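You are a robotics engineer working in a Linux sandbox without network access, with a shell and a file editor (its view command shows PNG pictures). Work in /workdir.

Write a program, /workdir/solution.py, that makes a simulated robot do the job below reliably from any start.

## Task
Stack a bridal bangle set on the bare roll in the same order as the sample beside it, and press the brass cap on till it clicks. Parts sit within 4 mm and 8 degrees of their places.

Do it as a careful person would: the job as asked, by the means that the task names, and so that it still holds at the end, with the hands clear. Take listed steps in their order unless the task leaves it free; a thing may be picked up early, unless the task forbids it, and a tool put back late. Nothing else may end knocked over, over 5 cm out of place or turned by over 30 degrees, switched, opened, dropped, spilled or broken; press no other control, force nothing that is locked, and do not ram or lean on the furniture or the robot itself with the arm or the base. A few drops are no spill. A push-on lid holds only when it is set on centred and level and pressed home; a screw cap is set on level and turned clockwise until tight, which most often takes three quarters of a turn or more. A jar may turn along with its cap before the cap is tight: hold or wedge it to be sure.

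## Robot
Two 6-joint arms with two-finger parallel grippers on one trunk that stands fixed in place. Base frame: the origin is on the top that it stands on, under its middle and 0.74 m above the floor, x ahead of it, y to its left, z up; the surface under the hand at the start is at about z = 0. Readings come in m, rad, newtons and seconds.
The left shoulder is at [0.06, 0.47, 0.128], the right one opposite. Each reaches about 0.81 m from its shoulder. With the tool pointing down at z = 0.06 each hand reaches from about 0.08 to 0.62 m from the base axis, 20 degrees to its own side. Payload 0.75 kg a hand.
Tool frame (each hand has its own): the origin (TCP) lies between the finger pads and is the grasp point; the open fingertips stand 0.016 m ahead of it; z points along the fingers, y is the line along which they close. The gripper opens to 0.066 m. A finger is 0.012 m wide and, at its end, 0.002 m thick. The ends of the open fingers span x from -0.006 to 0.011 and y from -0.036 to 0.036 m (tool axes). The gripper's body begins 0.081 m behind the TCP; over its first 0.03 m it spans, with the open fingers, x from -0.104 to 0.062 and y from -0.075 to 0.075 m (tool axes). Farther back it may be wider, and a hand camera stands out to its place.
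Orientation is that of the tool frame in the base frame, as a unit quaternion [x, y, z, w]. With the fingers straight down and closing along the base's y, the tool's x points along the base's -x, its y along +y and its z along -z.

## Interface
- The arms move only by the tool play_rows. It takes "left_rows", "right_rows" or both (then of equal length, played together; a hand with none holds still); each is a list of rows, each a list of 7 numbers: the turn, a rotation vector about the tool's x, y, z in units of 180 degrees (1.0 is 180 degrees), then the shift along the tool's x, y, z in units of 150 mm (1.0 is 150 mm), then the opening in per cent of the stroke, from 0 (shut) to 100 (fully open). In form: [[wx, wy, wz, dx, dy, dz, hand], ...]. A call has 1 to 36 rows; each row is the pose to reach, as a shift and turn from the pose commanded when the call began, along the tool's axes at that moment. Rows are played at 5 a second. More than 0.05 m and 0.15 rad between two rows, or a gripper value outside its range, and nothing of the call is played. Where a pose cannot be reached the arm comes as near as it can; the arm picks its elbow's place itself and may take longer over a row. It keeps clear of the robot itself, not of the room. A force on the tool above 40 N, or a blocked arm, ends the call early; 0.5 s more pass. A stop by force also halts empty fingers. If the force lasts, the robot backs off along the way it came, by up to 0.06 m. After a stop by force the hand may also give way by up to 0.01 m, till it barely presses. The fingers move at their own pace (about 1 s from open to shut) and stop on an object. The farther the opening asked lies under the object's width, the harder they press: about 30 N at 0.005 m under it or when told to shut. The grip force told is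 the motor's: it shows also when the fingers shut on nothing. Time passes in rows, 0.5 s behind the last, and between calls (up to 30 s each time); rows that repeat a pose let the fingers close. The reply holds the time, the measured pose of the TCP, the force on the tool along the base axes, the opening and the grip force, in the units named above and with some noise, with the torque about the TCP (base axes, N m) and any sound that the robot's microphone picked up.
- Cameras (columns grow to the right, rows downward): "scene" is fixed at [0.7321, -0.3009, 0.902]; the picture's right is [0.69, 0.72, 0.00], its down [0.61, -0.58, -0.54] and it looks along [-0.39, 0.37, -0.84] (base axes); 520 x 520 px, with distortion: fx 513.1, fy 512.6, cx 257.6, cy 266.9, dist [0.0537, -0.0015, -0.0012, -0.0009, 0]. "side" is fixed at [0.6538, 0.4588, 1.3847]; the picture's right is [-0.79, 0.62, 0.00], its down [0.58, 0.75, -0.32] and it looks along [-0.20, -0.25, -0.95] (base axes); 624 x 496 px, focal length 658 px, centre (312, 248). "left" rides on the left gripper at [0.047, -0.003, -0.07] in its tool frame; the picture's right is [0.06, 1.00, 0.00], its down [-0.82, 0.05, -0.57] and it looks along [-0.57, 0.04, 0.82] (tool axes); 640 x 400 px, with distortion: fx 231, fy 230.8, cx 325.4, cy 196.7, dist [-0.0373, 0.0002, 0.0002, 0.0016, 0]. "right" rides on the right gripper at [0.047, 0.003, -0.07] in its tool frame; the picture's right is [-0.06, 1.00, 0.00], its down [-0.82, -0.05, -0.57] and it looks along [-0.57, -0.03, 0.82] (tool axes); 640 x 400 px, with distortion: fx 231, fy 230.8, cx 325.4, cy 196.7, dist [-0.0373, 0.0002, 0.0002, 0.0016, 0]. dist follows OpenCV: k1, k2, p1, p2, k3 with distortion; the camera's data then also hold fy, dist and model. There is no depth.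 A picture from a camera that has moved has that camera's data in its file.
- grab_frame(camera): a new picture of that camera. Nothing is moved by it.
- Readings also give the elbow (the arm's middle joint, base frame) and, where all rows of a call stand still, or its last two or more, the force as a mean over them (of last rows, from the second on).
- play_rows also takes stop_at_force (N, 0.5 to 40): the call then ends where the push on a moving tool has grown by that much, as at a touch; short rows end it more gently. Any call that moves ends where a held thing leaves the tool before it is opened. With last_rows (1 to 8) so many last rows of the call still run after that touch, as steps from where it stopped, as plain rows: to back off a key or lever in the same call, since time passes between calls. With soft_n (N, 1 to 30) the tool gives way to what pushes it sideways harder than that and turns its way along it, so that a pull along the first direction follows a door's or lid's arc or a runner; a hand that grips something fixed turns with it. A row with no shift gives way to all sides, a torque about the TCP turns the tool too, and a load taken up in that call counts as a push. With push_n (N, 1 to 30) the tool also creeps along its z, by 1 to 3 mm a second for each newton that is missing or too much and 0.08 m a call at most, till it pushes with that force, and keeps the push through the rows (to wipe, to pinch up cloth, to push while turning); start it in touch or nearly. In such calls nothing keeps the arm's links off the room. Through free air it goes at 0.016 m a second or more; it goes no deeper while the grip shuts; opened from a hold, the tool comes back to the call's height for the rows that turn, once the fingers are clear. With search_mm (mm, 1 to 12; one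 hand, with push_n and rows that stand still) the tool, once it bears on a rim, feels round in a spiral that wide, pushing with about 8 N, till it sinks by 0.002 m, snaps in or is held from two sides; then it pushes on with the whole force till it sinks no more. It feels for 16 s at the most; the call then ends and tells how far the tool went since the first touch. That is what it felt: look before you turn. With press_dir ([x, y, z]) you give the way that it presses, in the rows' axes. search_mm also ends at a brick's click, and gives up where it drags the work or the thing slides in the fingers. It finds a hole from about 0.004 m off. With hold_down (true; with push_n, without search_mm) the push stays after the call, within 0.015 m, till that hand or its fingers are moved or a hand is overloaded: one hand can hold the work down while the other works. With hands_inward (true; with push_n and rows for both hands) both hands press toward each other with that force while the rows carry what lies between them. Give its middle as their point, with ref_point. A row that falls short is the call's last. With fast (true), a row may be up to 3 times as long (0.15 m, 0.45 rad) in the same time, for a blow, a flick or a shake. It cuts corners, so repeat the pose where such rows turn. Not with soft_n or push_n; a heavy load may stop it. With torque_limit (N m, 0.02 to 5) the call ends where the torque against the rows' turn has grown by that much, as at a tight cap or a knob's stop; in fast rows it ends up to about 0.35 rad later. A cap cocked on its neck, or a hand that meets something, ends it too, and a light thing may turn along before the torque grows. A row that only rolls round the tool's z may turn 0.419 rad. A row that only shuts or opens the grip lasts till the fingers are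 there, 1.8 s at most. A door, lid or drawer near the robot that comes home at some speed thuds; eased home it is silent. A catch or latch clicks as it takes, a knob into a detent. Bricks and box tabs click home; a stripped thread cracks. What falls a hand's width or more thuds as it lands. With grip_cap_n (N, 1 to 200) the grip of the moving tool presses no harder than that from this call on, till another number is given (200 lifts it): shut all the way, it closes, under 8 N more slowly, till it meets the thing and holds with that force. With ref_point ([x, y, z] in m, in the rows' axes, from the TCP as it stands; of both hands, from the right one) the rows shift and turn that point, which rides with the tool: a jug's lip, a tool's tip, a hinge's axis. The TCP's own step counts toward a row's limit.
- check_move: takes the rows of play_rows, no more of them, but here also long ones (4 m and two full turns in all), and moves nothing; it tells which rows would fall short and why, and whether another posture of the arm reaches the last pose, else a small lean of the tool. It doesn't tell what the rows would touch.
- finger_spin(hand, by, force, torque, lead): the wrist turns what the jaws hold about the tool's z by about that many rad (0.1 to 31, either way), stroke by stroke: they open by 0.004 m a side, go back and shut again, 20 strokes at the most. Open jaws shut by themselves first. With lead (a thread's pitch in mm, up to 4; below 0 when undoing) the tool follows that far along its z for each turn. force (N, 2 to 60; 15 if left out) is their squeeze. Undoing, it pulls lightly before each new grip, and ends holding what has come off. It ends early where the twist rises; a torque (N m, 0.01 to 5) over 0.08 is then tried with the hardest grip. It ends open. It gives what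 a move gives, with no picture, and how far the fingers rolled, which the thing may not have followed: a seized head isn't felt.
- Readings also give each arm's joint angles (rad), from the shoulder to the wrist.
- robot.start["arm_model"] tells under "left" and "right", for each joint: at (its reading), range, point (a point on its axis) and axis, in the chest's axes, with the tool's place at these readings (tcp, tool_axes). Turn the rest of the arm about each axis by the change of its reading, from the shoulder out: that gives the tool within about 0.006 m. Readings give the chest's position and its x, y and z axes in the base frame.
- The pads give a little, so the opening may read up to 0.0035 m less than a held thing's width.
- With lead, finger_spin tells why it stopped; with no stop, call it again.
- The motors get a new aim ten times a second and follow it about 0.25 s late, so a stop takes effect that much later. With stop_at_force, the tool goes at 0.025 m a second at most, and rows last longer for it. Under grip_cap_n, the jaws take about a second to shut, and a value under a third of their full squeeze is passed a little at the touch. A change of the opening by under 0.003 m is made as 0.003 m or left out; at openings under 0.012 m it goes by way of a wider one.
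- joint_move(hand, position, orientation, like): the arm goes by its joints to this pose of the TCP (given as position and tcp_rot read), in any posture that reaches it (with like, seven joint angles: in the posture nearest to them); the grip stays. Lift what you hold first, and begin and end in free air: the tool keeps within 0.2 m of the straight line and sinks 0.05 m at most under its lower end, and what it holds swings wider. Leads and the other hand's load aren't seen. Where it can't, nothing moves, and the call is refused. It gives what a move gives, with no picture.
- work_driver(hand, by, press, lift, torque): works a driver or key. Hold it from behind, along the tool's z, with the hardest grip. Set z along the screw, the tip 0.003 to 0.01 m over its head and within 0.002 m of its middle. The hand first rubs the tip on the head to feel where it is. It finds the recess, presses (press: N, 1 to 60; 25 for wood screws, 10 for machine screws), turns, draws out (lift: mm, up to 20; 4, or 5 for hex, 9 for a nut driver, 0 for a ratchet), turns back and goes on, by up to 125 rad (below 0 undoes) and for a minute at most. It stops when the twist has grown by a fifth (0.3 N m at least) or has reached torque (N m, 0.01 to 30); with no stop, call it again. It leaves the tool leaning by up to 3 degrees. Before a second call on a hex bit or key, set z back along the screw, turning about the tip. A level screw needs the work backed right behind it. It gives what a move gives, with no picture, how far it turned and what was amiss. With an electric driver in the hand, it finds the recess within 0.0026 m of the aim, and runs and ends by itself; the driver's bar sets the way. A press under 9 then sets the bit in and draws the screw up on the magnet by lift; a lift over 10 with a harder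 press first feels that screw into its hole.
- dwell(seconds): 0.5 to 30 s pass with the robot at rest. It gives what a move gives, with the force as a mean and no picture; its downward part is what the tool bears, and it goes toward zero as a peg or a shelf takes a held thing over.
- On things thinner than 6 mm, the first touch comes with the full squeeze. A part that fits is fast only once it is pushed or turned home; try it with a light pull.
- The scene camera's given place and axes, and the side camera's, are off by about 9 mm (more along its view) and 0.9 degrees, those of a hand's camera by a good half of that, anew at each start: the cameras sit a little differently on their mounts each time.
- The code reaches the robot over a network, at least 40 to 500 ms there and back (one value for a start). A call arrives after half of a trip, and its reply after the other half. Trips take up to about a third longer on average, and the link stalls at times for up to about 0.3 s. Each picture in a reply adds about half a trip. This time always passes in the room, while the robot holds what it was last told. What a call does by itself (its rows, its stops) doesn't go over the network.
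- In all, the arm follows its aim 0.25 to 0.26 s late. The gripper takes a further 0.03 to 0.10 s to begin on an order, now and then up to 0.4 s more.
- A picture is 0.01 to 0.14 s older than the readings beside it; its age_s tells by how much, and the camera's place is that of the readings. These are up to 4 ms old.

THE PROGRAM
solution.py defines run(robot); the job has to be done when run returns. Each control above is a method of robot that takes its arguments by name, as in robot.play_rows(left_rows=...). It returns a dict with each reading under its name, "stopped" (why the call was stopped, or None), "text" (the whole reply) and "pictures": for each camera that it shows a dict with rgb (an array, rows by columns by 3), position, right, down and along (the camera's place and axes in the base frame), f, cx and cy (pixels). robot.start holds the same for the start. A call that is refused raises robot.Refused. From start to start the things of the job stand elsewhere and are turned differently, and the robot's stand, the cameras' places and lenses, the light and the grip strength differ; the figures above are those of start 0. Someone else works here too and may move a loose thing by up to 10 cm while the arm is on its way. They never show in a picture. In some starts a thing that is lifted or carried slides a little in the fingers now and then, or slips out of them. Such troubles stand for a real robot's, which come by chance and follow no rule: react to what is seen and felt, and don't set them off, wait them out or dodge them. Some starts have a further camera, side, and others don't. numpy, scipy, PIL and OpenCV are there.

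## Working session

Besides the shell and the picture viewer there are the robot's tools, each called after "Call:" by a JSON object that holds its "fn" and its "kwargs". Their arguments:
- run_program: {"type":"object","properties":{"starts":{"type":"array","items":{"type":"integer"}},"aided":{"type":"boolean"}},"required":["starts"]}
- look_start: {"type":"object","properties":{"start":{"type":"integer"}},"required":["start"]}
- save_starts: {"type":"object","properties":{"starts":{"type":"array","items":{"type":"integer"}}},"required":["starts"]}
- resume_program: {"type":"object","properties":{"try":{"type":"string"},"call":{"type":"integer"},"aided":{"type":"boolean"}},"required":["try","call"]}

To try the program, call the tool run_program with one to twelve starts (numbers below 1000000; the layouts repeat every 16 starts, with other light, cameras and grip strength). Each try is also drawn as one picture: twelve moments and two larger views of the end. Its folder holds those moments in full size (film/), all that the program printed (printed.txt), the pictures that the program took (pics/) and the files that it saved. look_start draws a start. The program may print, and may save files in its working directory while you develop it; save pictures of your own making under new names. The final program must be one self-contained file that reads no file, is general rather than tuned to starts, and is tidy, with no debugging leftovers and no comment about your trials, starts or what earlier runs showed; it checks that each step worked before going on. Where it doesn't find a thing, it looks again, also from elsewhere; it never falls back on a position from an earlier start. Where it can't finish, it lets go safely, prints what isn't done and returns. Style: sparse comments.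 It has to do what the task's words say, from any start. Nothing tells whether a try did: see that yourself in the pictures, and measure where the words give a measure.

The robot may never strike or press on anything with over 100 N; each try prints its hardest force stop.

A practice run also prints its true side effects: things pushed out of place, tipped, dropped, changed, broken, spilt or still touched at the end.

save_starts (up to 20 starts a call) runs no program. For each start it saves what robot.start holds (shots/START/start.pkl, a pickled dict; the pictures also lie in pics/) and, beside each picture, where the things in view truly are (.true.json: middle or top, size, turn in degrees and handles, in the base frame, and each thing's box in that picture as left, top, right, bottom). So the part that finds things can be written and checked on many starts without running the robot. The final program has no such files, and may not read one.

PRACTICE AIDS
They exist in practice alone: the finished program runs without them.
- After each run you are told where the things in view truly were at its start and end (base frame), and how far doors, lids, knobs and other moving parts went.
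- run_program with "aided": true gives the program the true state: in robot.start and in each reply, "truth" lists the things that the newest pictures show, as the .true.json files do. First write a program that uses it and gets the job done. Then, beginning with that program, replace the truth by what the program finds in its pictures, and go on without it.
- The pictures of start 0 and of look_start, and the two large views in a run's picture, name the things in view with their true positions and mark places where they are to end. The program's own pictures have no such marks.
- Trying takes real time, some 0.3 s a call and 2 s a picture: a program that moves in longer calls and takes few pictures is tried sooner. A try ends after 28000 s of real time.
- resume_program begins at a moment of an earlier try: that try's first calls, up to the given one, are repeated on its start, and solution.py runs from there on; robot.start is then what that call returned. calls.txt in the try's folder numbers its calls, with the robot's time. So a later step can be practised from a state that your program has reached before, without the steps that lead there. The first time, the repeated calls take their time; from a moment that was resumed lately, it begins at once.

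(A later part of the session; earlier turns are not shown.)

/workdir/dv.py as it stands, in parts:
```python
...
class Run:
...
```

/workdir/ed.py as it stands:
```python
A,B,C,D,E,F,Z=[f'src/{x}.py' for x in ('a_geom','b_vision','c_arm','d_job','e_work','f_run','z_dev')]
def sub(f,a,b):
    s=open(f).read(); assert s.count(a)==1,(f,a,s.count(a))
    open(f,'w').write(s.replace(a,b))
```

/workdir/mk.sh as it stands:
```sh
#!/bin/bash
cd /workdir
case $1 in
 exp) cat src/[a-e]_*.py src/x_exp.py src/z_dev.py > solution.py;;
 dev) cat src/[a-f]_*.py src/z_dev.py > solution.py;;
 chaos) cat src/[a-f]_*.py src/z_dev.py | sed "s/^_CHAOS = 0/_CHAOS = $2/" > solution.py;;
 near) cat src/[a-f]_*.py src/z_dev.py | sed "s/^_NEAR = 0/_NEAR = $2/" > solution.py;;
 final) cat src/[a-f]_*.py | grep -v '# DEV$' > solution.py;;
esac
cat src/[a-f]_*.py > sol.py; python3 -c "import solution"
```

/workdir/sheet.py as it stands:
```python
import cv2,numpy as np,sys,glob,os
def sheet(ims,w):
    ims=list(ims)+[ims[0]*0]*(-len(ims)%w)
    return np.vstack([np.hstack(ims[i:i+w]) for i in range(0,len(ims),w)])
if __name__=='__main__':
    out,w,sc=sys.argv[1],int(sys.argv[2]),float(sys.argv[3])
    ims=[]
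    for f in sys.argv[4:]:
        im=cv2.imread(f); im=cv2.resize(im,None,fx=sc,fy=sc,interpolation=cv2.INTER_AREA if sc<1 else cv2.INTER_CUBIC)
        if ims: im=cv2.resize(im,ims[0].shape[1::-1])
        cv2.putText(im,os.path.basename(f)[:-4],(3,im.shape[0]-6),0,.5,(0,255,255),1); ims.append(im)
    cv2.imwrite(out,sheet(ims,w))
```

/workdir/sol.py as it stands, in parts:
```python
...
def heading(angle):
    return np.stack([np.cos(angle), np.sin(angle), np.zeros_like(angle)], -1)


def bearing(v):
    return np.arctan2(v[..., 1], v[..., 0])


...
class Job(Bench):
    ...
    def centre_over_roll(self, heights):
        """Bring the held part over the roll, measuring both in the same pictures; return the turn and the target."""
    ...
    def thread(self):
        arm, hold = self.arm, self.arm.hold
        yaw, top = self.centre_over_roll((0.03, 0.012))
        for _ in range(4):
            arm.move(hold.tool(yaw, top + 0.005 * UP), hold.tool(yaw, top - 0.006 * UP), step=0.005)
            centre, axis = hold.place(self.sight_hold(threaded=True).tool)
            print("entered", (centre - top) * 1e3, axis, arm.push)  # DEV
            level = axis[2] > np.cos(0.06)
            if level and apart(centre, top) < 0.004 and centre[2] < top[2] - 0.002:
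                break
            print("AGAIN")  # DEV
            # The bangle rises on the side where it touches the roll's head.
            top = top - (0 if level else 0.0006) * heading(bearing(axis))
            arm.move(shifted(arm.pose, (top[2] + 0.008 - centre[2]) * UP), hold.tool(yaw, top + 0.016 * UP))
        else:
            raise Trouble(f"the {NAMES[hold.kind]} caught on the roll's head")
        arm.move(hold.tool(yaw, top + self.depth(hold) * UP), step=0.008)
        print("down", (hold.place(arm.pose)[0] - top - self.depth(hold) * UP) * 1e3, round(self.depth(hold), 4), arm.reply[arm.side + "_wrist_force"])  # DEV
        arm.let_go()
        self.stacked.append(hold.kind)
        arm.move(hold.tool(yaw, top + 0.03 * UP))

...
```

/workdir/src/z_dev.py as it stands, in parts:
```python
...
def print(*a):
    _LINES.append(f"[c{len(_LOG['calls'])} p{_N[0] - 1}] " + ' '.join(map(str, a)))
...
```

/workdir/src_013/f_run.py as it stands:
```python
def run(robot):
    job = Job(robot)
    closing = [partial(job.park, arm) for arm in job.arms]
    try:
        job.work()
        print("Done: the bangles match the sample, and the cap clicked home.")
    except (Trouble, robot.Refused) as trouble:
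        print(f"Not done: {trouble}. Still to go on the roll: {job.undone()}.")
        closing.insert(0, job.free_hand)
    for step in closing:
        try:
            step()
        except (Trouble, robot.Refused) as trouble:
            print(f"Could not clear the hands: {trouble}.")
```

```bash
cd /workdir && grep -n "" runs/017_start204/dev.txt | sed -n '/p7[4-9]\]/,/p99\]/p' | cut -c1-190 | sed 's/  */ /g' | head -60
```

```text
123:[c205 p74] roll [-0.1639 -0.3693 1.4017] [0.3329 0.1039 0.1376] 0.81 1.0
124:[c205 p74] stack gorewhregrblbl 2.79 
125:[c205 p74] plan green [0.3524 0.3234 0.0113] 0.12 left 0.24 -0.06
126:[c208 p75] sight green [ 0.1724 -0.0595 0.4055] [0.3526 0.3234 0.0117] [0.0225 0.0011 0.9997] 0.83 1.0
127:[c208 p75] plan green [0.3526 0.3234 0.0117] 0.12 left 0.24 -0.06
128:[c210 p76] sight green [ 0.0344 -0.2373 0.0142] [0.3526 0.3231 0.0117] [ 0.0205 -0.0009 0.9998] 0.81 1.0
129:[c212 p76] gripped 0.0593 32.6 [ 0.547 0.3868 -0.4608] 7.0
130:[c214 p77] held green 0.0593 [1.042 0.0814 0.3276] [ 0.0718 -0.5246 -0.0176] 0.94 0.89
131:[c216 p78] held green 0.0593 [ 0.1946 -0.1734 -0.2659] [-0.35 0.1673 0.0825] 0.9 0.88
132:[c216 p78] roll [-0.0349 0.386 -1.722 ] [0.3328 0.1043 0.1359] 0.79 0.78
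133:[c218 p79] held green 0.0593 [ 0.0101 -0.0657 0.0274] [-0.0956 -0.0806 0.0232] 0.89 0.88
134:[c218 p79] roll [ 0.0014 -0.292 -0.0621] [0.3328 0.104 0.1358] 0.79 0.8
135:[c220 p80] held green 0.0593 [-0.141 0.1615 0.099 ] [ 0.5267 -0.0144 -0.1245] 0.8 0.65
136:[c220 p80] entered [-0.6548 -0.5622 -6.2037] [0.0105 0.0036 0.9999] 4.3
137:[c221 p80] down [-0.3105 -0.5201 0.334 ] -0.043 [1.3, -1.3, 2.8]
138:[c226 p81] roll [ 0.4772 -0.0495 1.4914] [0.3333 0.1039 0.1373] 0.81 1.0
139:[c226 p81] stack gorewhregrblblgr 3.29 
140:[c226 p81] plan red [ 0.3462 -0.1317 0.0132] 0.47 left 0.56 -1.13
141:[c229 p82] sight red [ 0.0188 -0.0095 -0.0326] [ 0.346 -0.1313 0.0114] [-0.0039 0.0065 1. ] 0.88 0.95
142:[c229 p82] plan red [ 0.346 -0.1313 0.0114] 0.46 left 0.56 -1.13
143:[c231 p83] sight red [ 0.2675 -0.2384 -0.1133] [ 0.3463 -0.1316 0.0113] [-0.0007 0.0097 1. ] 0.94 1.0
144:[c233 p83] gripped 0.0577 32.9 [-0.3191 0.2763 -0.288 ] 5.4
145:[c235 p84] held red 0.0577 [-1.011 0.0687 0.6682] [ 0.1296 -0.4705 -0.0812] 0.93 0.86
146:[c237 p85] held red 0.0577 [ 0.165 -0.0944 0.3397] [ 0.3657 0.7837 -0.2226] 0.84 0.87
147:[c237 p85] roll [-0.8481 0.3599 -0.7647] [0.3325 0.1043 0.1365] 0.69 0.28
148:[c239 p86] held red 0.0577 [ 0.0026 -0.0405 0.0785] [ 0.0946 0.1234 -0.0586] 0.83 0.87
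149:[c239 p86] roll [ 0.3846 -0.0964 -0.4695] [0.3328 0.1042 0.1361] 0.83 0.49
150:[c241 p87] held red 0.0577 [-0.0667 0.0893 -0.6958] [-0.5251 -0.8082 0.3232] 0.89 0.54
151:[c241 p87] entered [-0.2531 0.6572 -6.2124] [-0.0182 0.0038 0.9998] 3.2
152:[c242 p87] down [ 0.3377 -0.3824 0.8613] -0.035 [1.0, -1.4, 2.1]
153:[c247 p88] roll [ 0.1503 -0.3729 1.5243] [0.333 0.1038 0.1376] 0.8 1.0
154:[c247 p88] stack gorewhregrblblgrre 3.49 
155:[c247 p88] plan white [ 0.4329 -0.2849 0.0138] 0.73 right 0.56 2.26
156:[c249 p89] sight white [ 0.0011 0.0066 -0.0097] [ 0.4339 -0.2874 0.0128] [-0.0024 0.0049 1. ] 0.97 1.0
157:[c249 p89] plan white [ 0.4339 -0.2874 0.0128] 0.73 right 0.56 2.25
158:[c251 p90] sight white [ 0.3368 -0.2787 -0.4808] [ 0.4342 -0.2877 0.0123] [-0.0001 0.0009 1. ] 0.99 1.0
159:[c253 p90] gripped 0.0593 33.0 [ 0.4894 -0.6661 -0.2728] 5.2
160:[c255 p91] held white 0.0593 [-2.7451 0.0707 2.3807] [ 0.0713 -0.2125 -0.0447] 0.97 0.88
161:[c257 p92] held white 0.0593 [-0.0167 -0.0814 0.2115] [ 0.139 -0.0968 -0.0866] 0.94 0.88
162:[c257 p92] roll [-1.4491 -2.331 -0.3649] [0.3315 0.1015 0.1372] 0.75 0.4
163:[c259 p93] held white 0.0593 [ 0.0733 -0.044 -0.2749] [ 0.0699 0.1508 -0.0426] 0.97 0.88
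164:[c259 p93] roll [-0.1428 -0.8101 0.8542] [0.3314 0.1007 0.1381] 0.76 0.57
165:[c261 p94] held white 0.0593 [-0.3099 0.0133 -0.1032] [ 0.2847 -7.5608 -0.2287] 0.97 0.72
166:[c261 p94] entered [-0.9637 -0.8955 -2.3095] [-0.0639 -0.1257 0.99 ] 6.8
167:[c261 p94] AGAIN
168:[c264 p95] held white 0.0593 [-0.1392 -0.0288 0.2879] [ 0.0775 -0.6491 -0.0436] 0.98 0.7
169:[c264 p95] entered [-0.8997 -1.1517 1.2539] [-0.0107 -0.0221 0.9997] 4.2
170:[c264 p95] AGAIN
171:[c267 p96] held white 0.0593 [-0.0185 0.0437 0.0065] [-0.0599 -0.981 0.0118] 0.97 0.73
172:[c267 p96] entered [-1.1114 -1.0527 0.9095] [-0.0082 -0.0254 0.9996] 5.8
173:[c267 p96] AGAIN
174:[c270 p97] held white 0.0593 [-0.0254 -0.0065 -0.0309] [ 0.0211 -1.6423 -0.0312] 0.96 0.73
175:[c270 p97] entered [-0.8465 -1.5347 0.6984] [-0.0175 -0.0376 0.9991] 4.6
176:[c270 p97] AGAIN
177:[c271 p97] Trying again: the white bangle caught on the roll's head.
178:[c279 p98] new white [ 0.2726 -0.0565 0.0147] 1.0 0.13 
179:[c283 p100] stand [0.3316 0.1053 0.1375] 0.3468208092485549 0.4421965317919075
180:[c283 p100] stand [0.2326 0.2583 0.1375] 0.07981220657276995 0.6009389671361502
181:[c285 p101] roll [ 1.5303 -1.9053 0.3642] [0.3331 0.1034 0.1379] 0.82 1.0
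182:[c285 p101] stack gorewhregrblblgrre 3.58 
```

```bash
cd /workdir && python3 dv.py 017_start204 3 2 180,110,480,340 92 93 94 95 96 97 && python3 - <<'E'
from dv import *
r=Run('017_start204')
for m in r.log['moves']:
    if 255<=m[2]<=271:
        print(m[0],m[1],m[2],'goal',m[4][:3,3],'got',(m[5]-m[4])[:3,3]*1e3,'dq',m[6],'err',m[7])
for i in range(256,271):
    n,k,rep=r.log['calls'][i]
    if n!='grab_frame': print(i,n,rep['right_joint angles'],rep['right_wrist_force'],rep['right_torque'])
E
```

```text
travel right 256 goal [0.3311 0.0996 0.1825] got [ 0.1785 -0.405  -0.4544] dq [ 0.9087  0.1966 -0.7306 -0.5001 -0.294   2.202 ] err [ 0.0025 -0.0026  0.0047 -0.0069 -0.0067  0.0061]
travel right 258 goal [0.3296 0.0972 0.1643] got [-0.5595  0.076   1.8846] dq [ 0.0022 -0.018   0.0917 -0.0036 -0.0766  0.0054] err [-0.001   0.0016  0.0031  0.0004 -0.0038  0.001 ]
thread right 260 goal [0.3291 0.0958 0.1469] got [-0.178   0.856   3.2867] dq [-0.0017 -0.0045  0.0725  0.0024 -0.0697 -0.0001] err [-0.      0.0037  0.0016 -0.0031  0.0027  0.0011]
thread right 262 goal [0.3302 0.0978 0.1692] got [ 0.1885  0.9749 -0.8608] dq [-0.0027  0.1544 -0.3842  0.0042  0.3694  0.0004] err [-0.0006 -0.0016 -0.0008  0.0007  0.0055 -0.004 ]
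thread right 263 goal [0.3302 0.0978 0.1472] got [-0.0916  0.3298  6.9036] dq [-0.0005 -0.0199  0.1068  0.0009 -0.0838 -0.0049] err [-0.0005  0.0102  0.0009  0.0005  0.0019 -0.0023]
thread right 265 goal [0.3302 0.0978 0.1694] got [-0.6299 -0.2174 -0.7829] dq [-0.0011  0.0456 -0.1424  0.0018  0.1209 -0.0013] err [-0.0002  0.0031 -0.0081 -0.0017  0.0039 -0.0017]
thread right 266 goal [0.3302 0.0978 0.1474] got [0.1711 0.562  6.4853] dq [-0.0002 -0.019   0.1068 -0.0014 -0.0889 -0.0028] err [ 0.0007  0.0036  0.0125 -0.0027 -0.0069  0.0023]
thread right 268 goal [0.3303 0.098  0.1695] got [ 0.4875 -0.264  -0.6889] dq [ 0.0009  0.0579 -0.1673 -0.004   0.1357  0.0037] err [ 0.0005 -0.0059  0.0098  0.0012 -0.0078 -0.0044]
thread right 269 goal [0.3303 0.098  0.1475] got [0.2284 0.4642 5.912 ] dq [ 0.0006 -0.036   0.1405  0.0014 -0.1084 -0.0055] err [-0.0008  0.0084  0.001   0.0027  0.003  -0.0021]
thread right 271 goal [0.3305 0.0984 0.1695] got [-0.251  -0.8737 -0.3651] dq [-0.0011  0.1142 -0.2818  0.0031  0.2085 -0.0001] err [ 0.0008  0.0208 -0.042  -0.0017  0.0231 -0.0026]
257 play_rows [1.154, 0.62, 0.0, 0.946, -0.068, 0.998, 0.08] [6.2, 14.8, 2.7] [-0.29, 0.08, -0.06]
259 play_rows [1.152, 0.609, 0.0, 1.021, -0.066, 0.923, 0.082] [3.8, 4.9, 6.8] [-0.14, 0.02, 0.0]
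261 play_rows [1.148, 0.766, 0.0, 0.634, -0.059, 1.29, 0.084] [-7.2, -15.0, -4.5] [0.26, -0.07, 0.07]
262 play_rows [1.148, 0.737, 0.0, 0.742, -0.059, 1.203, 0.08] [7.2, 15.7, 4.2] [-0.19, 0.13, 0.01]
264 play_rows [1.147, 0.777, 0.0, 0.611, -0.056, 1.318, 0.079] [-8.1, -16.1, -5.3] [0.16, -0.12, -0.05]
265 play_rows [1.148, 0.756, 0.0, 0.702, -0.056, 1.237, 0.077] [7.9, 18.0, 5.8] [-0.1, 0.05, 0.02]
267 play_rows [1.147, 0.819, 0.0, 0.527, -0.059, 1.381, 0.084] [-7.3, -15.6, -5.4] [0.26, -0.05, 0.01]
268 play_rows [1.148, 0.773, 0.0, 0.667, -0.059, 1.269, 0.08] [10.3, 17.5, 4.6] [-0.07, 0.07, 0.04]
270 play_rows [1.147, 0.871, 0.0, 0.419, -0.058, 1.459, 0.082] [-6.0, -14.0, -3.8] [0.18, -0.17, 0.01]
```

View /workdir/v/o.png

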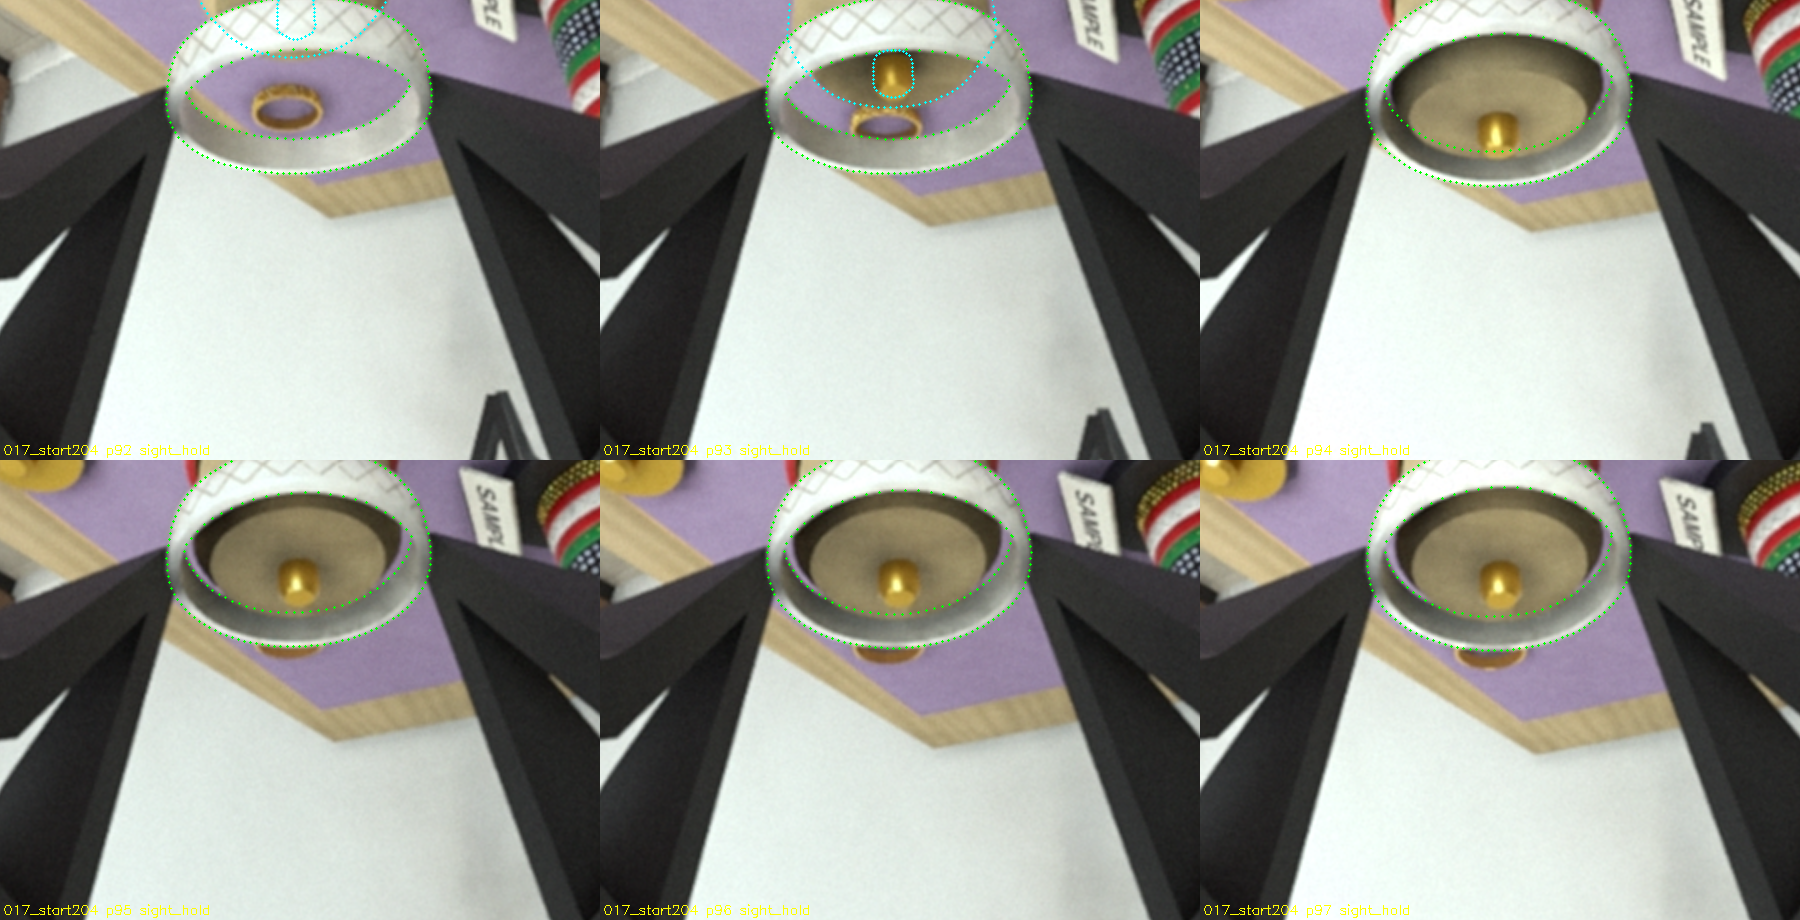

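```bash
cd /workdir && python3 - <<'E'
from ed import *
sub(E,'''        yaw, top = self.centre_over_roll((0.03, 0.012))
        for _ in range(4):
''','''        yaw, top = self.centre_over_roll((0.03, 0.012))
        tipped = np.zeros(2)
        for _ in range(4):
''')
sub(E,'''            level = axis[2] > np.cos(0.06)
            if level and apart''','''            if axis[2] > np.cos(0.06) and apart''')
sub(E,'''            top = top - (0 if level else 0.0006) * heading(bearing(axis))
''','''            tipped += axis[:2]
            top = top - 0.0008 * (norm(tipped) > 0.03) * heading(bearing(tipped))
''')
sub(F,'''    except (Trouble, robot.Refused) as trouble:
        print(f"Not done''','''    except Exception as trouble:
        print(f"Not done''')
E
./mk.sh dev; cat src/f_run.py
```

```text
def run(robot):
    job = Job(robot)
    closing = [partial(job.park, arm) for arm in job.arms]
    try:
        job.work()
        print("Done: the bangles match the sample, and the cap clicked home.")
    except Exception as trouble:
        print(f"Not done: {trouble}. Still to go on the roll: {job.undone()}.")
        closing.insert(0, job.free_hand)
    for step in closing:
        try:
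            step()
        except (Trouble, robot.Refused) as trouble:
            print(f"Could not clear the hands: {trouble}.")
```

Call:
{"fn": "run_program", "kwargs": {"starts": [200,201,204,208,211,212,213,214,215]}}

```text
start 200: the program ran to its end; ended at 939 s after 375 calls; force stops 0; side effects: none; picture: runs/018_start200/film.png
truly, at the start (base frame, m): bare bangle roll middle [0.315, 0.063, 0.078], turned 87.0 degrees; beaded gold bangle middle [0.253, -0.065, 0.015], turned 87.0 degrees; red bangle middle [0.533, 0.364, 0.012], turned -93.0 degrees; carved white bangle middle [0.46, -0.337, 0.014], turned -166.0 degrees; red bangle middle [0.363, 0.19, 0.013], turned 87.0 degrees; green bangle middle [0.351, -0.069, 0.013], turned 87.0 degrees; studded black bangle middle [0.514, 0.112, 0.014], turned -31.0 degrees; studded black bangle middle [0.261, -0.148, 0.014], turned 69.0 degrees; green bangle middle [0.386, 0.286, 0.013], turned 100.0 degrees; red bangle middle [0.347, -0.167, 0.013], turned 87.0 degrees; carved white bangle middle [0.372, 0.386, 0.014], turned 87.0 degrees; red bangle middle [0.445, -0.172, 0.013], turned 87.0 degrees; beaded gold bangle middle [0.498, 0.282, 0.015], turned 164.0 degrees; brass roll cap middle [0.421, 0.099, 0.021], turned -114.0 degrees; sample bangle set middle [0.248, 0.226, 0.085], turned 87.0 degrees; purple work board middle [0.345, 0.061, 0.005], turned 87.0 degrees
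truly, at the end (base frame, m): bare bangle roll middle [0.315, 0.062, 0.078], turned 87.0 degrees; beaded gold bangle middle [0.314, 0.062, 0.029], turned 98.0 degrees; red bangle middle [0.316, 0.061, 0.039], turned -160.0 degrees; carved white bangle middle [0.317, 0.063, 0.109], turned -119.0 degrees; red bangle middle [0.315, 0.063, 0.057], turned 61.0 degrees; green bangle middle [0.315, 0.064, 0.065], turned 79.0 degrees; studded black bangle middle [0.316, 0.063, 0.073], turned -61.0 degrees; studded black bangle middle [0.315, 0.063, 0.083], turned 83.0 degrees; green bangle middle [0.315, 0.063, 0.092], turned 49.0 degrees; red bangle middle [0.315, 0.062, 0.118], turned 115.0 degrees; carved white bangle middle [0.316, 0.063, 0.048], turned 42.0 degrees; red bangle middle [0.315, 0.062, 0.1], turned 116.0 degrees; beaded gold bangle middle [0.315, 0.063, 0.128], turned 129.0 degrees; brass roll cap middle [0.315, 0.062, 0.15], turned -69.0 degrees; boxed cuff middle [0.235, -0.645, 0.034], turned 180.0 degrees; blue bangle middle [0.342, -0.265, 0.013], turned 87.0 degrees
[c153 p56] Trying again: the green bangle slipped out of the fingers.
[c292 p105] Trying again: the red bangle is not where it was.
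[c374 p132] Done: the bangles match the sample, and the cap clicked home.
[c375 p132] real 869 cpu 57

start 201: the program ran to its end; ended at 710 s after 335 calls; force stops 0; side effects: none; picture: runs/018_start201/film.png
truly, at the start (base frame, m): bare bangle roll middle [0.32, 0.073, 0.078], turned 90.0 degrees; beaded gold bangle middle [0.252, -0.074, 0.015], turned -173.0 degrees; red bangle middle [0.47, 0.449, 0.013], turned 163.0 degrees; carved white bangle middle [0.509, -0.277, 0.014], turned -86.0 degrees; red bangle middle [0.363, 0.203, 0.013], turned 90.0 degrees; green bangle middle [0.361, -0.057, 0.013], turned 90.0 degrees; studded black bangle middle [0.514, 0.155, 0.014], turned 169.0 degrees; studded black bangle middle [0.242, -0.219, 0.014], turned -77.0 degrees; green bangle middle [0.353, 0.323, 0.013], turned -77.0 degrees; red bangle middle [0.387, -0.172, 0.013], turned -163.0 degrees; carved white bangle middle [0.369, 0.417, 0.014], turned 155.0 degrees; red bangle middle [0.503, -0.168, 0.013], turned 133.0 degrees; beaded gold bangle middle [0.482, 0.3, 0.015], turned 126.0 degrees; brass roll cap middle [0.42, 0.119, 0.021], turned 64.0 degrees; sample bangle set middle [0.246, 0.234, 0.085], turned 90.0 degrees; purple work board middle [0.35, 0.073, 0.005], turned 90.0 degrees
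truly, at the end (base frame, m): bare bangle roll middle [0.32, 0.073, 0.078], turned 90.0 degrees; beaded gold bangle middle [0.319, 0.072, 0.029], turned -157.0 degrees; red bangle middle [0.32, 0.073, 0.039], turned 110.0 degrees; carved white bangle middle [0.319, 0.072, 0.109], turned -45.0 degrees; red bangle middle [0.319, 0.072, 0.1], turned 72.0 degrees; green bangle middle [0.319, 0.074, 0.065], turned 82.0 degrees; studded black bangle middle [0.319, 0.072, 0.073], turned 148.0 degrees; studded black bangle middle [0.319, 0.072, 0.083], turned -17.0 degrees; green bangle middle [0.319, 0.073, 0.092], turned -141.0 degrees; red bangle middle [0.32, 0.073, 0.118], turned -141.0 degrees; carved white bangle middle [0.32, 0.074, 0.048], turned 123.0 degrees; red bangle middle [0.319, 0.072, 0.057], turned 165.0 degrees; beaded gold bangle middle [0.32, 0.072, 0.128], turned 92.0 degrees; brass roll cap middle [0.32, 0.073, 0.15], turned 111.0 degrees; boxed cuff middle [0.235, -0.645, 0.034], turned 180.0 degrees; sample bangle set middle [0.246, 0.234, 0.085], turned 90.0 degrees
[c334 p115] Done: the bangles match the sample, and the cap clicked home.
[c335 p115] real 731 cpu 43

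start 204: the program ran to its end; ended at 1022 s after 435 calls; force stops 0; side effects: none; picture: runs/018_start204/film.png
truly, at the start (base frame, m): bare bangle roll middle [0.338, 0.101, 0.078], turned -156.0 degrees; beaded gold bangle middle [0.271, -0.02, 0.015], turned 165.0 degrees; red bangle middle [0.441, 0.402, 0.013], turned -163.0 degrees; carved white bangle middle [0.437, -0.289, 0.014], turned 88.0 degrees; red bangle middle [0.357, 0.223, 0.013], turned 89.0 degrees; green bangle middle [0.353, -0.037, 0.013], turned 89.0 degrees; studded black bangle middle [0.518, 0.222, 0.014], turned -60.0 degrees; studded black bangle middle [0.218, -0.188, 0.014], turned -115.0 degrees; green bangle middle [0.359, 0.321, 0.013], turned 89.0 degrees; red bangle middle [0.351, -0.135, 0.013], turned 89.0 degrees; carved white bangle middle [0.361, 0.419, 0.014], turned 89.0 degrees; red bangle middle [0.477, -0.15, 0.013], turned -14.0 degrees; beaded gold bangle middle [0.457, 0.319, 0.015], turned 89.0 degrees; brass roll cap middle [0.476, 0.086, 0.021], turned -67.0 degrees; sample bangle set middle [0.241, 0.255, 0.085], turned 89.0 degrees; blue bangle middle [0.349, -0.233, 0.013], turned 89.0 degrees
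truly, at the end (base frame, m): bare bangle roll middle [0.338, 0.101, 0.078], turned -156.0 degrees; beaded gold bangle middle [0.337, 0.1, 0.029], turned 168.0 degrees; red bangle middle [0.337, 0.101, 0.039], turned 177.0 degrees; carved white bangle middle [0.337, 0.101, 0.109], turned 51.0 degrees; red bangle middle [0.337, 0.102, 0.057], turned 75.0 degrees; green bangle middle [0.337, 0.102, 0.065], turned 99.0 degrees; studded black bangle middle [0.338, 0.102, 0.073], turned -105.0 degrees; studded black bangle middle [0.337, 0.1, 0.083], turned -69.0 degrees; green bangle middle [0.338, 0.102, 0.092], turned 28.0 degrees; red bangle middle [0.337, 0.101, 0.1], turned 101.0 degrees; carved white bangle middle [0.339, 0.1, 0.048], turned 132.0 degrees; red bangle middle [0.338, 0.101, 0.118], turned 9.0 degrees; beaded gold bangle middle [0.338, 0.101, 0.128], turned 56.0 degrees; brass roll cap middle [0.338, 0.101, 0.15], turned -78.0 degrees; boxed cuff middle [0.235, -0.645, 0.034], turned 180.0 degrees; sample bangle set middle [0.241, 0.255, 0.085], turned 89.0 degrees
[c103 p40] Trying again: the white bangle is not where it was.
[c290 p104] Trying again: the white bangle caught on the roll's head.
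[c352 p125] Trying again: the red bangle caught on the roll's head.
[c434 p150] Done: the bangles match the sample, and the cap clicked home.
[c435 p150] real 910 cpu 62

start 208: the program ran to its end; ended at 763 s after 350 calls; force stops 0; side effects: none; picture: runs/018_start208/film.png
truly, at the start (base frame, m): bare bangle roll middle [0.335, 0.148, 0.078], turned 90.0 degrees; beaded gold bangle middle [0.279, 0.018, 0.015], turned 90.0 degrees; red bangle middle [0.532, 0.494, 0.013], turned 98.0 degrees; carved white bangle middle [0.497, -0.181, 0.014], turned 125.0 degrees; red bangle middle [0.377, 0.278, 0.013], turned 90.0 degrees; green bangle middle [0.354, 0.003, 0.013], turned 175.0 degrees; studded black bangle middle [0.496, 0.273, 0.014], turned 3.0 degrees; studded black bangle middle [0.279, -0.08, 0.014], turned 90.0 degrees; green bangle middle [0.377, 0.376, 0.013], turned 90.0 degrees; red bangle middle [0.377, -0.08, 0.013], turned 90.0 degrees; carved white bangle middle [0.377, 0.493, 0.014], turned -61.0 degrees; red bangle middle [0.459, -0.069, 0.013], turned -164.0 degrees; beaded gold bangle middle [0.515, 0.385, 0.015], turned -13.0 degrees; brass roll cap middle [0.45, 0.185, 0.021], turned -95.0 degrees; sample bangle set middle [0.26, 0.308, 0.085], turned 90.0 degrees; blue bangle middle [0.377, -0.178, 0.013], turned 90.0 degrees
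truly, at the end (base frame, m): bare bangle roll middle [0.335, 0.148, 0.078], turned 90.0 degrees; beaded gold bangle middle [0.336, 0.148, 0.128], turned 108.0 degrees; red bangle middle [0.334, 0.149, 0.039], turned 46.0 degrees; carved white bangle middle [0.336, 0.148, 0.109], turned 67.0 degrees; red bangle middle [0.335, 0.148, 0.057], turned 72.0 degrees; green bangle middle [0.335, 0.149, 0.065], turned 160.0 degrees; studded black bangle middle [0.335, 0.149, 0.083], turned 2.0 degrees; studded black bangle middle [0.336, 0.148, 0.073], turned 108.0 degrees; green bangle middle [0.336, 0.148, 0.092], turned 50.0 degrees; red bangle middle [0.336, 0.148, 0.1], turned 90.0 degrees; carved white bangle middle [0.335, 0.147, 0.048], turned -115.0 degrees; red bangle middle [0.335, 0.149, 0.118], turned -156.0 degrees; beaded gold bangle middle [0.334, 0.147, 0.029], turned -51.0 degrees; brass roll cap middle [0.335, 0.148, 0.15], turned -133.0 degrees; sample bangle set middle [0.26, 0.308, 0.085], turned 90.0 degrees; boxed cuff middle [0.235, -0.595, 0.034], turned 180.0 degrees
[c208 p75] Trying again: the green bangle is not where it was.
[c349 p121] Done: the bangles match the sample, and the cap clicked home.
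[c350 p121] real 705 cpu 56

start 211: the program ran to its end; ended at 761 s after 351 calls; force stops 0; side effects: none; picture: runs/018_start211/film.png
truly, at the start (base frame, m): bare bangle roll middle [0.31, 0.118, 0.078], turned 90.0 degrees; beaded gold bangle middle [0.227, -0.024, 0.015], turned -65.0 degrees; red bangle middle [0.435, 0.425, 0.013], turned 143.0 degrees; carved white bangle middle [0.492, -0.29, 0.013], turned 36.0 degrees; red bangle middle [0.352, 0.248, 0.013], turned 90.0 degrees; green bangle middle [0.361, -0.008, 0.013], turned -95.0 degrees; studded black bangle middle [0.439, 0.229, 0.014], turned 87.0 degrees; studded black bangle middle [0.254, -0.11, 0.014], turned 90.0 degrees; green bangle middle [0.369, 0.328, 0.013], turned 80.0 degrees; red bangle middle [0.352, -0.11, 0.013], turned 90.0 degrees; carved white bangle middle [0.368, 0.529, 0.014], turned -20.0 degrees; red bangle middle [0.45, -0.11, 0.013], turned 90.0 degrees; beaded gold bangle middle [0.473, 0.335, 0.015], turned -169.0 degrees; brass roll cap middle [0.412, 0.103, 0.021], turned -90.0 degrees; sample bangle set middle [0.235, 0.278, 0.085], turned 90.0 degrees; purple work board middle [0.34, 0.118, 0.005], turned 90.0 degrees
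truly, at the end (base frame, m): bare bangle roll middle [0.31, 0.118, 0.078], turned 90.0 degrees; beaded gold bangle middle [0.311, 0.118, 0.128], turned -49.0 degrees; red bangle middle [0.31, 0.117, 0.039], turned 96.0 degrees; carved white bangle middle [0.31, 0.117, 0.109], turned 139.0 degrees; red bangle middle [0.31, 0.118, 0.057], turned 73.0 degrees; green bangle middle [0.31, 0.117, 0.065], turned -92.0 degrees; studded black bangle middle [0.31, 0.119, 0.073], turned 65.0 degrees; studded black bangle middle [0.31, 0.118, 0.083], turned 107.0 degrees; green bangle middle [0.309, 0.117, 0.092], turned 77.0 degrees; red bangle middle [0.31, 0.117, 0.1], turned 99.0 degrees; carved white bangle middle [0.31, 0.117, 0.048], turned -85.0 degrees; red bangle middle [0.31, 0.117, 0.118], turned 80.0 degrees; beaded gold bangle middle [0.31, 0.118, 0.029], turned 152.0 degrees; brass roll cap middle [0.31, 0.118, 0.15], turned -6.0 degrees; boxed cuff middle [0.235, -0.545, 0.034], turned 180.0 degrees; sample bangle set middle [0.235, 0.278, 0.085], turned 90.0 degrees
[c210 p75] Trying again: the green bangle is not where it was.
[c350 p121] Done: the bangles match the sample, and the cap clicked home.
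[c351 p121] real 682 cpu 55

start 212: the program ran to its end; ended at 822 s after 411 calls; force stops 0; side effects: none; picture: runs/018_start212/film.png
truly, at the start (base frame, m): bare bangle roll middle [0.315, 0.029, 0.078], turned 85.0 degrees; beaded gold bangle middle [0.221, -0.073, 0.015], turned 158.0 degrees; red bangle middle [0.441, 0.418, 0.013], turned 101.0 degrees; carved white bangle middle [0.5, -0.328, 0.012], turned 117.0 degrees; red bangle middle [0.345, 0.186, 0.013], turned 89.0 degrees; green bangle middle [0.34, -0.074, 0.013], turned 89.0 degrees; studded black bangle middle [0.444, 0.224, 0.014], turned -160.0 degrees; studded black bangle middle [0.249, -0.2, 0.014], turned -169.0 degrees; green bangle middle [0.347, 0.284, 0.013], turned 89.0 degrees; red bangle middle [0.331, -0.18, 0.013], turned -89.0 degrees; carved white bangle middle [0.349, 0.382, 0.014], turned 89.0 degrees; red bangle middle [0.472, -0.159, 0.013], turned 169.0 degrees; beaded gold bangle middle [0.51, 0.312, 0.014], turned -161.0 degrees; brass roll cap middle [0.46, 0.003, 0.021], turned -91.0 degrees; sample bangle set middle [0.229, 0.219, 0.085], turned 89.0 degrees; purple work board middle [0.33, 0.057, 0.005], turned 89.0 degrees
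truly, at the end (base frame, m): bare bangle roll middle [0.315, 0.029, 0.078], turned 85.0 degrees; beaded gold bangle middle [0.315, 0.03, 0.029], turned 171.0 degrees; red bangle middle [0.314, 0.029, 0.039], turned 47.0 degrees; carved white bangle middle [0.315, 0.03, 0.109], turned 175.0 degrees; red bangle middle [0.316, 0.03, 0.118], turned 82.0 degrees; green bangle middle [0.315, 0.03, 0.065], turned 108.0 degrees; studded black bangle middle [0.315, 0.029, 0.073], turned 172.0 degrees; studded black bangle middle [0.315, 0.03, 0.083], turned -172.0 degrees; green bangle middle [0.315, 0.03, 0.092], turned 27.0 degrees; red bangle middle [0.315, 0.028, 0.1], turned -85.0 degrees; carved white bangle middle [0.314, 0.029, 0.048], turned 43.0 degrees; red bangle middle [0.314, 0.029, 0.057], turned -165.0 degrees; beaded gold bangle middle [0.315, 0.029, 0.128], turned 146.0 degrees; brass roll cap middle [0.315, 0.029, 0.15], turned -102.0 degrees; boxed cuff middle [0.235, -0.645, 0.034], turned 180.0 degrees; blue bangle middle [0.335, -0.27, 0.013], turned 89.0 degrees
[c219 p83] Trying again: the red bangle is not where it was.
[c410 p160] Done: the bangles match the sample, and the cap clicked home.
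[c411 p160] real 752 cpu 68

start 213: the program ran to its end; ended at 759 s after 348 calls; force stops 0; side effects: none; picture: runs/018_start213/film.png
truly, at the start (base frame, m): bare bangle roll middle [0.315, 0.108, 0.078], turned 90.0 degrees; beaded gold bangle middle [0.238, -0.055, 0.015], turned -115.0 degrees; red bangle middle [0.506, 0.421, 0.013], turned -33.0 degrees; carved white bangle middle [0.504, -0.209, 0.014], turned 111.0 degrees; red bangle middle [0.357, 0.238, 0.013], turned 90.0 degrees; green bangle middle [0.357, -0.022, 0.013], turned 90.0 degrees; studded black bangle middle [0.482, 0.204, 0.014], turned 162.0 degrees; studded black bangle middle [0.252, -0.174, 0.014], turned 107.0 degrees; green bangle middle [0.362, 0.365, 0.013], turned 86.0 degrees; red bangle middle [0.357, -0.12, 0.013], turned 90.0 degrees; carved white bangle middle [0.344, 0.455, 0.014], turned -135.0 degrees; red bangle middle [0.441, -0.106, 0.013], turned -75.0 degrees; beaded gold bangle middle [0.486, 0.316, 0.015], turned 56.0 degrees; brass roll cap middle [0.506, 0.091, 0.021], turned 17.0 degrees; sample bangle set middle [0.24, 0.269, 0.085], turned 90.0 degrees; blue bangle middle [0.357, -0.218, 0.013], turned 90.0 degrees
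truly, at the end (base frame, m): bare bangle roll middle [0.315, 0.108, 0.078], turned 90.0 degrees; beaded gold bangle middle [0.315, 0.109, 0.128], turned -99.0 degrees; red bangle middle [0.316, 0.108, 0.039], turned -80.0 degrees; carved white bangle middle [0.315, 0.108, 0.109], turned -180.0 degrees; red bangle middle [0.315, 0.109, 0.057], turned 146.0 degrees; green bangle middle [0.314, 0.109, 0.065], turned 94.0 degrees; studded black bangle middle [0.316, 0.109, 0.073], turned 140.0 degrees; studded black bangle middle [0.315, 0.109, 0.083], turned 149.0 degrees; green bangle middle [0.315, 0.109, 0.092], turned 39.0 degrees; red bangle middle [0.314, 0.108, 0.1], turned -162.0 degrees; carved white bangle middle [0.316, 0.108, 0.048], turned -174.0 degrees; red bangle middle [0.315, 0.108, 0.118], turned -87.0 degrees; beaded gold bangle middle [0.315, 0.109, 0.029], turned 22.0 degrees; brass roll cap middle [0.315, 0.108, 0.15], turned 4.0 degrees; boxed cuff middle [0.235, -0.545, 0.034], turned 180.0 degrees; sample bangle set middle [0.24, 0.269, 0.085], turned 90.0 degrees
[c124 p47] Trying again: the red bangle is not where it was.
[c347 p121] Done: the bangles match the sample, and the cap clicked home.
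[c348 p121] real 672 cpu 54

start 214: the program ran to its end; ended at 734 s after 331 calls; force stops 0; side effects: none; picture: runs/018_start214/film.png
truly, at the start (base frame, m): bare bangle roll middle [0.322, 0.071, 0.078], turned 74.0 degrees; beaded gold bangle middle [0.272, -0.033, 0.015], turned 81.0 degrees; red bangle middle [0.475, 0.465, 0.013], turned -78.0 degrees; carved white bangle middle [0.455, -0.359, 0.014], turned 54.0 degrees; red bangle middle [0.366, 0.176, 0.013], turned -4.0 degrees; green bangle middle [0.361, -0.072, 0.013], turned 88.0 degrees; studded black bangle middle [0.51, 0.152, 0.014], turned -82.0 degrees; studded black bangle middle [0.259, -0.166, 0.014], turned 88.0 degrees; green bangle middle [0.375, 0.286, 0.013], turned 88.0 degrees; red bangle middle [0.357, -0.17, 0.013], turned 88.0 degrees; carved white bangle middle [0.366, 0.382, 0.014], turned -99.0 degrees; red bangle middle [0.455, -0.174, 0.013], turned 88.0 degrees; beaded gold bangle middle [0.497, 0.308, 0.015], turned -64.0 degrees; brass roll cap middle [0.459, 0.054, 0.021], turned -92.0 degrees; sample bangle set middle [0.256, 0.223, 0.085], turned 88.0 degrees; purple work board middle [0.354, 0.059, 0.005], turned 88.0 degrees
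truly, at the end (base frame, m): bare bangle roll middle [0.322, 0.071, 0.078], turned 74.0 degrees; beaded gold bangle middle [0.322, 0.072, 0.128], turned 22.0 degrees; red bangle middle [0.322, 0.07, 0.039], turned -132.0 degrees; carved white bangle middle [0.323, 0.071, 0.109], turned 102.0 degrees; red bangle middle [0.322, 0.072, 0.057], turned -16.0 degrees; green bangle middle [0.322, 0.072, 0.092], turned 92.0 degrees; studded black bangle middle [0.321, 0.072, 0.074], turned -103.0 degrees; studded black bangle middle [0.322, 0.071, 0.084], turned 103.0 degrees; green bangle middle [0.321, 0.071, 0.065], turned 39.0 degrees; red bangle middle [0.323, 0.07, 0.118], turned 107.0 degrees; carved white bangle middle [0.322, 0.071, 0.048], turned -159.0 degrees; red bangle middle [0.322, 0.07, 0.1], turned 115.0 degrees; beaded gold bangle middle [0.321, 0.071, 0.029], turned -101.0 degrees; brass roll cap middle [0.322, 0.071, 0.15], turned -103.0 degrees; boxed cuff middle [0.235, -0.645, 0.034], turned 180.0 degrees; blue bangle middle [0.353, -0.268, 0.013], turned 88.0 degrees
[c330 p115] Done: the bangles match the sample, and the cap clicked home.
[c331 p115] real 726 cpu 52

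start 215: the program ran to its end; ended at 670 s after 340 calls; force stops 0; side effects: none; picture: runs/018_start215/film.png
truly, at the start (base frame, m): bare bangle roll middle [0.321, -0.028, 0.078], turned -42.0 degrees; beaded gold bangle middle [0.264, -0.143, 0.015], turned 94.0 degrees; red bangle middle [0.505, 0.289, 0.01], turned 99.0 degrees; carved white bangle middle [0.531, -0.322, 0.014], turned 19.0 degrees; red bangle middle [0.394, 0.115, 0.013], turned -33.0 degrees; green bangle middle [0.362, -0.136, 0.013], turned 94.0 degrees; studded black bangle middle [0.5, 0.141, 0.014], turned -174.0 degrees; studded black bangle middle [0.271, -0.241, 0.014], turned 94.0 degrees; green bangle middle [0.359, 0.257, 0.013], turned -177.0 degrees; red bangle middle [0.368, -0.234, 0.013], turned 94.0 degrees; carved white bangle middle [0.355, 0.407, 0.014], turned 151.0 degrees; red bangle middle [0.466, -0.228, 0.013], turned 94.0 degrees; beaded gold bangle middle [0.435, 0.227, 0.015], turned 94.0 degrees; brass roll cap middle [0.516, 0.032, 0.019], turned 71.0 degrees; sample bangle set middle [0.226, 0.145, 0.085], turned 94.0 degrees; purple work board middle [0.341, -0.008, 0.005], turned 94.0 degrees
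truly, at the end (base frame, m): bare bangle roll middle [0.321, -0.028, 0.078], turned -42.0 degrees; beaded gold bangle middle [0.322, -0.027, 0.128], turned 118.0 degrees; red bangle middle [0.321, -0.027, 0.039], turned 46.0 degrees; carved white bangle middle [0.321, -0.027, 0.048], turned 59.0 degrees; red bangle middle [0.321, -0.028, 0.057], turned -49.0 degrees; green bangle middle [0.322, -0.028, 0.092], turned 105.0 degrees; studded black bangle middle [0.322, -0.028, 0.073], turned 161.0 degrees; studded black bangle middle [0.322, -0.028, 0.083], turned 117.0 degrees; green bangle middle [0.321, -0.027, 0.065], turned 157.0 degrees; red bangle middle [0.322, -0.027, 0.118], turned 115.0 degrees; carved white bangle middle [0.321, -0.027, 0.109], turned 100.0 degrees; red bangle middle [0.322, -0.028, 0.1], turned 135.0 degrees; beaded gold bangle middle [0.322, -0.027, 0.029], turned 66.0 degrees; brass roll cap middle [0.321, -0.028, 0.15], turned 40.0 degrees; blue bangle middle [0.375, -0.332, 0.013], turned 94.0 degrees; boxed cuff middle [0.235, -0.645, 0.034], turned 180.0 degrees
[c339 p121] Done: the bangles match the sample, and the cap clicked home.
[c340 p121] real 650 cpu 56
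```

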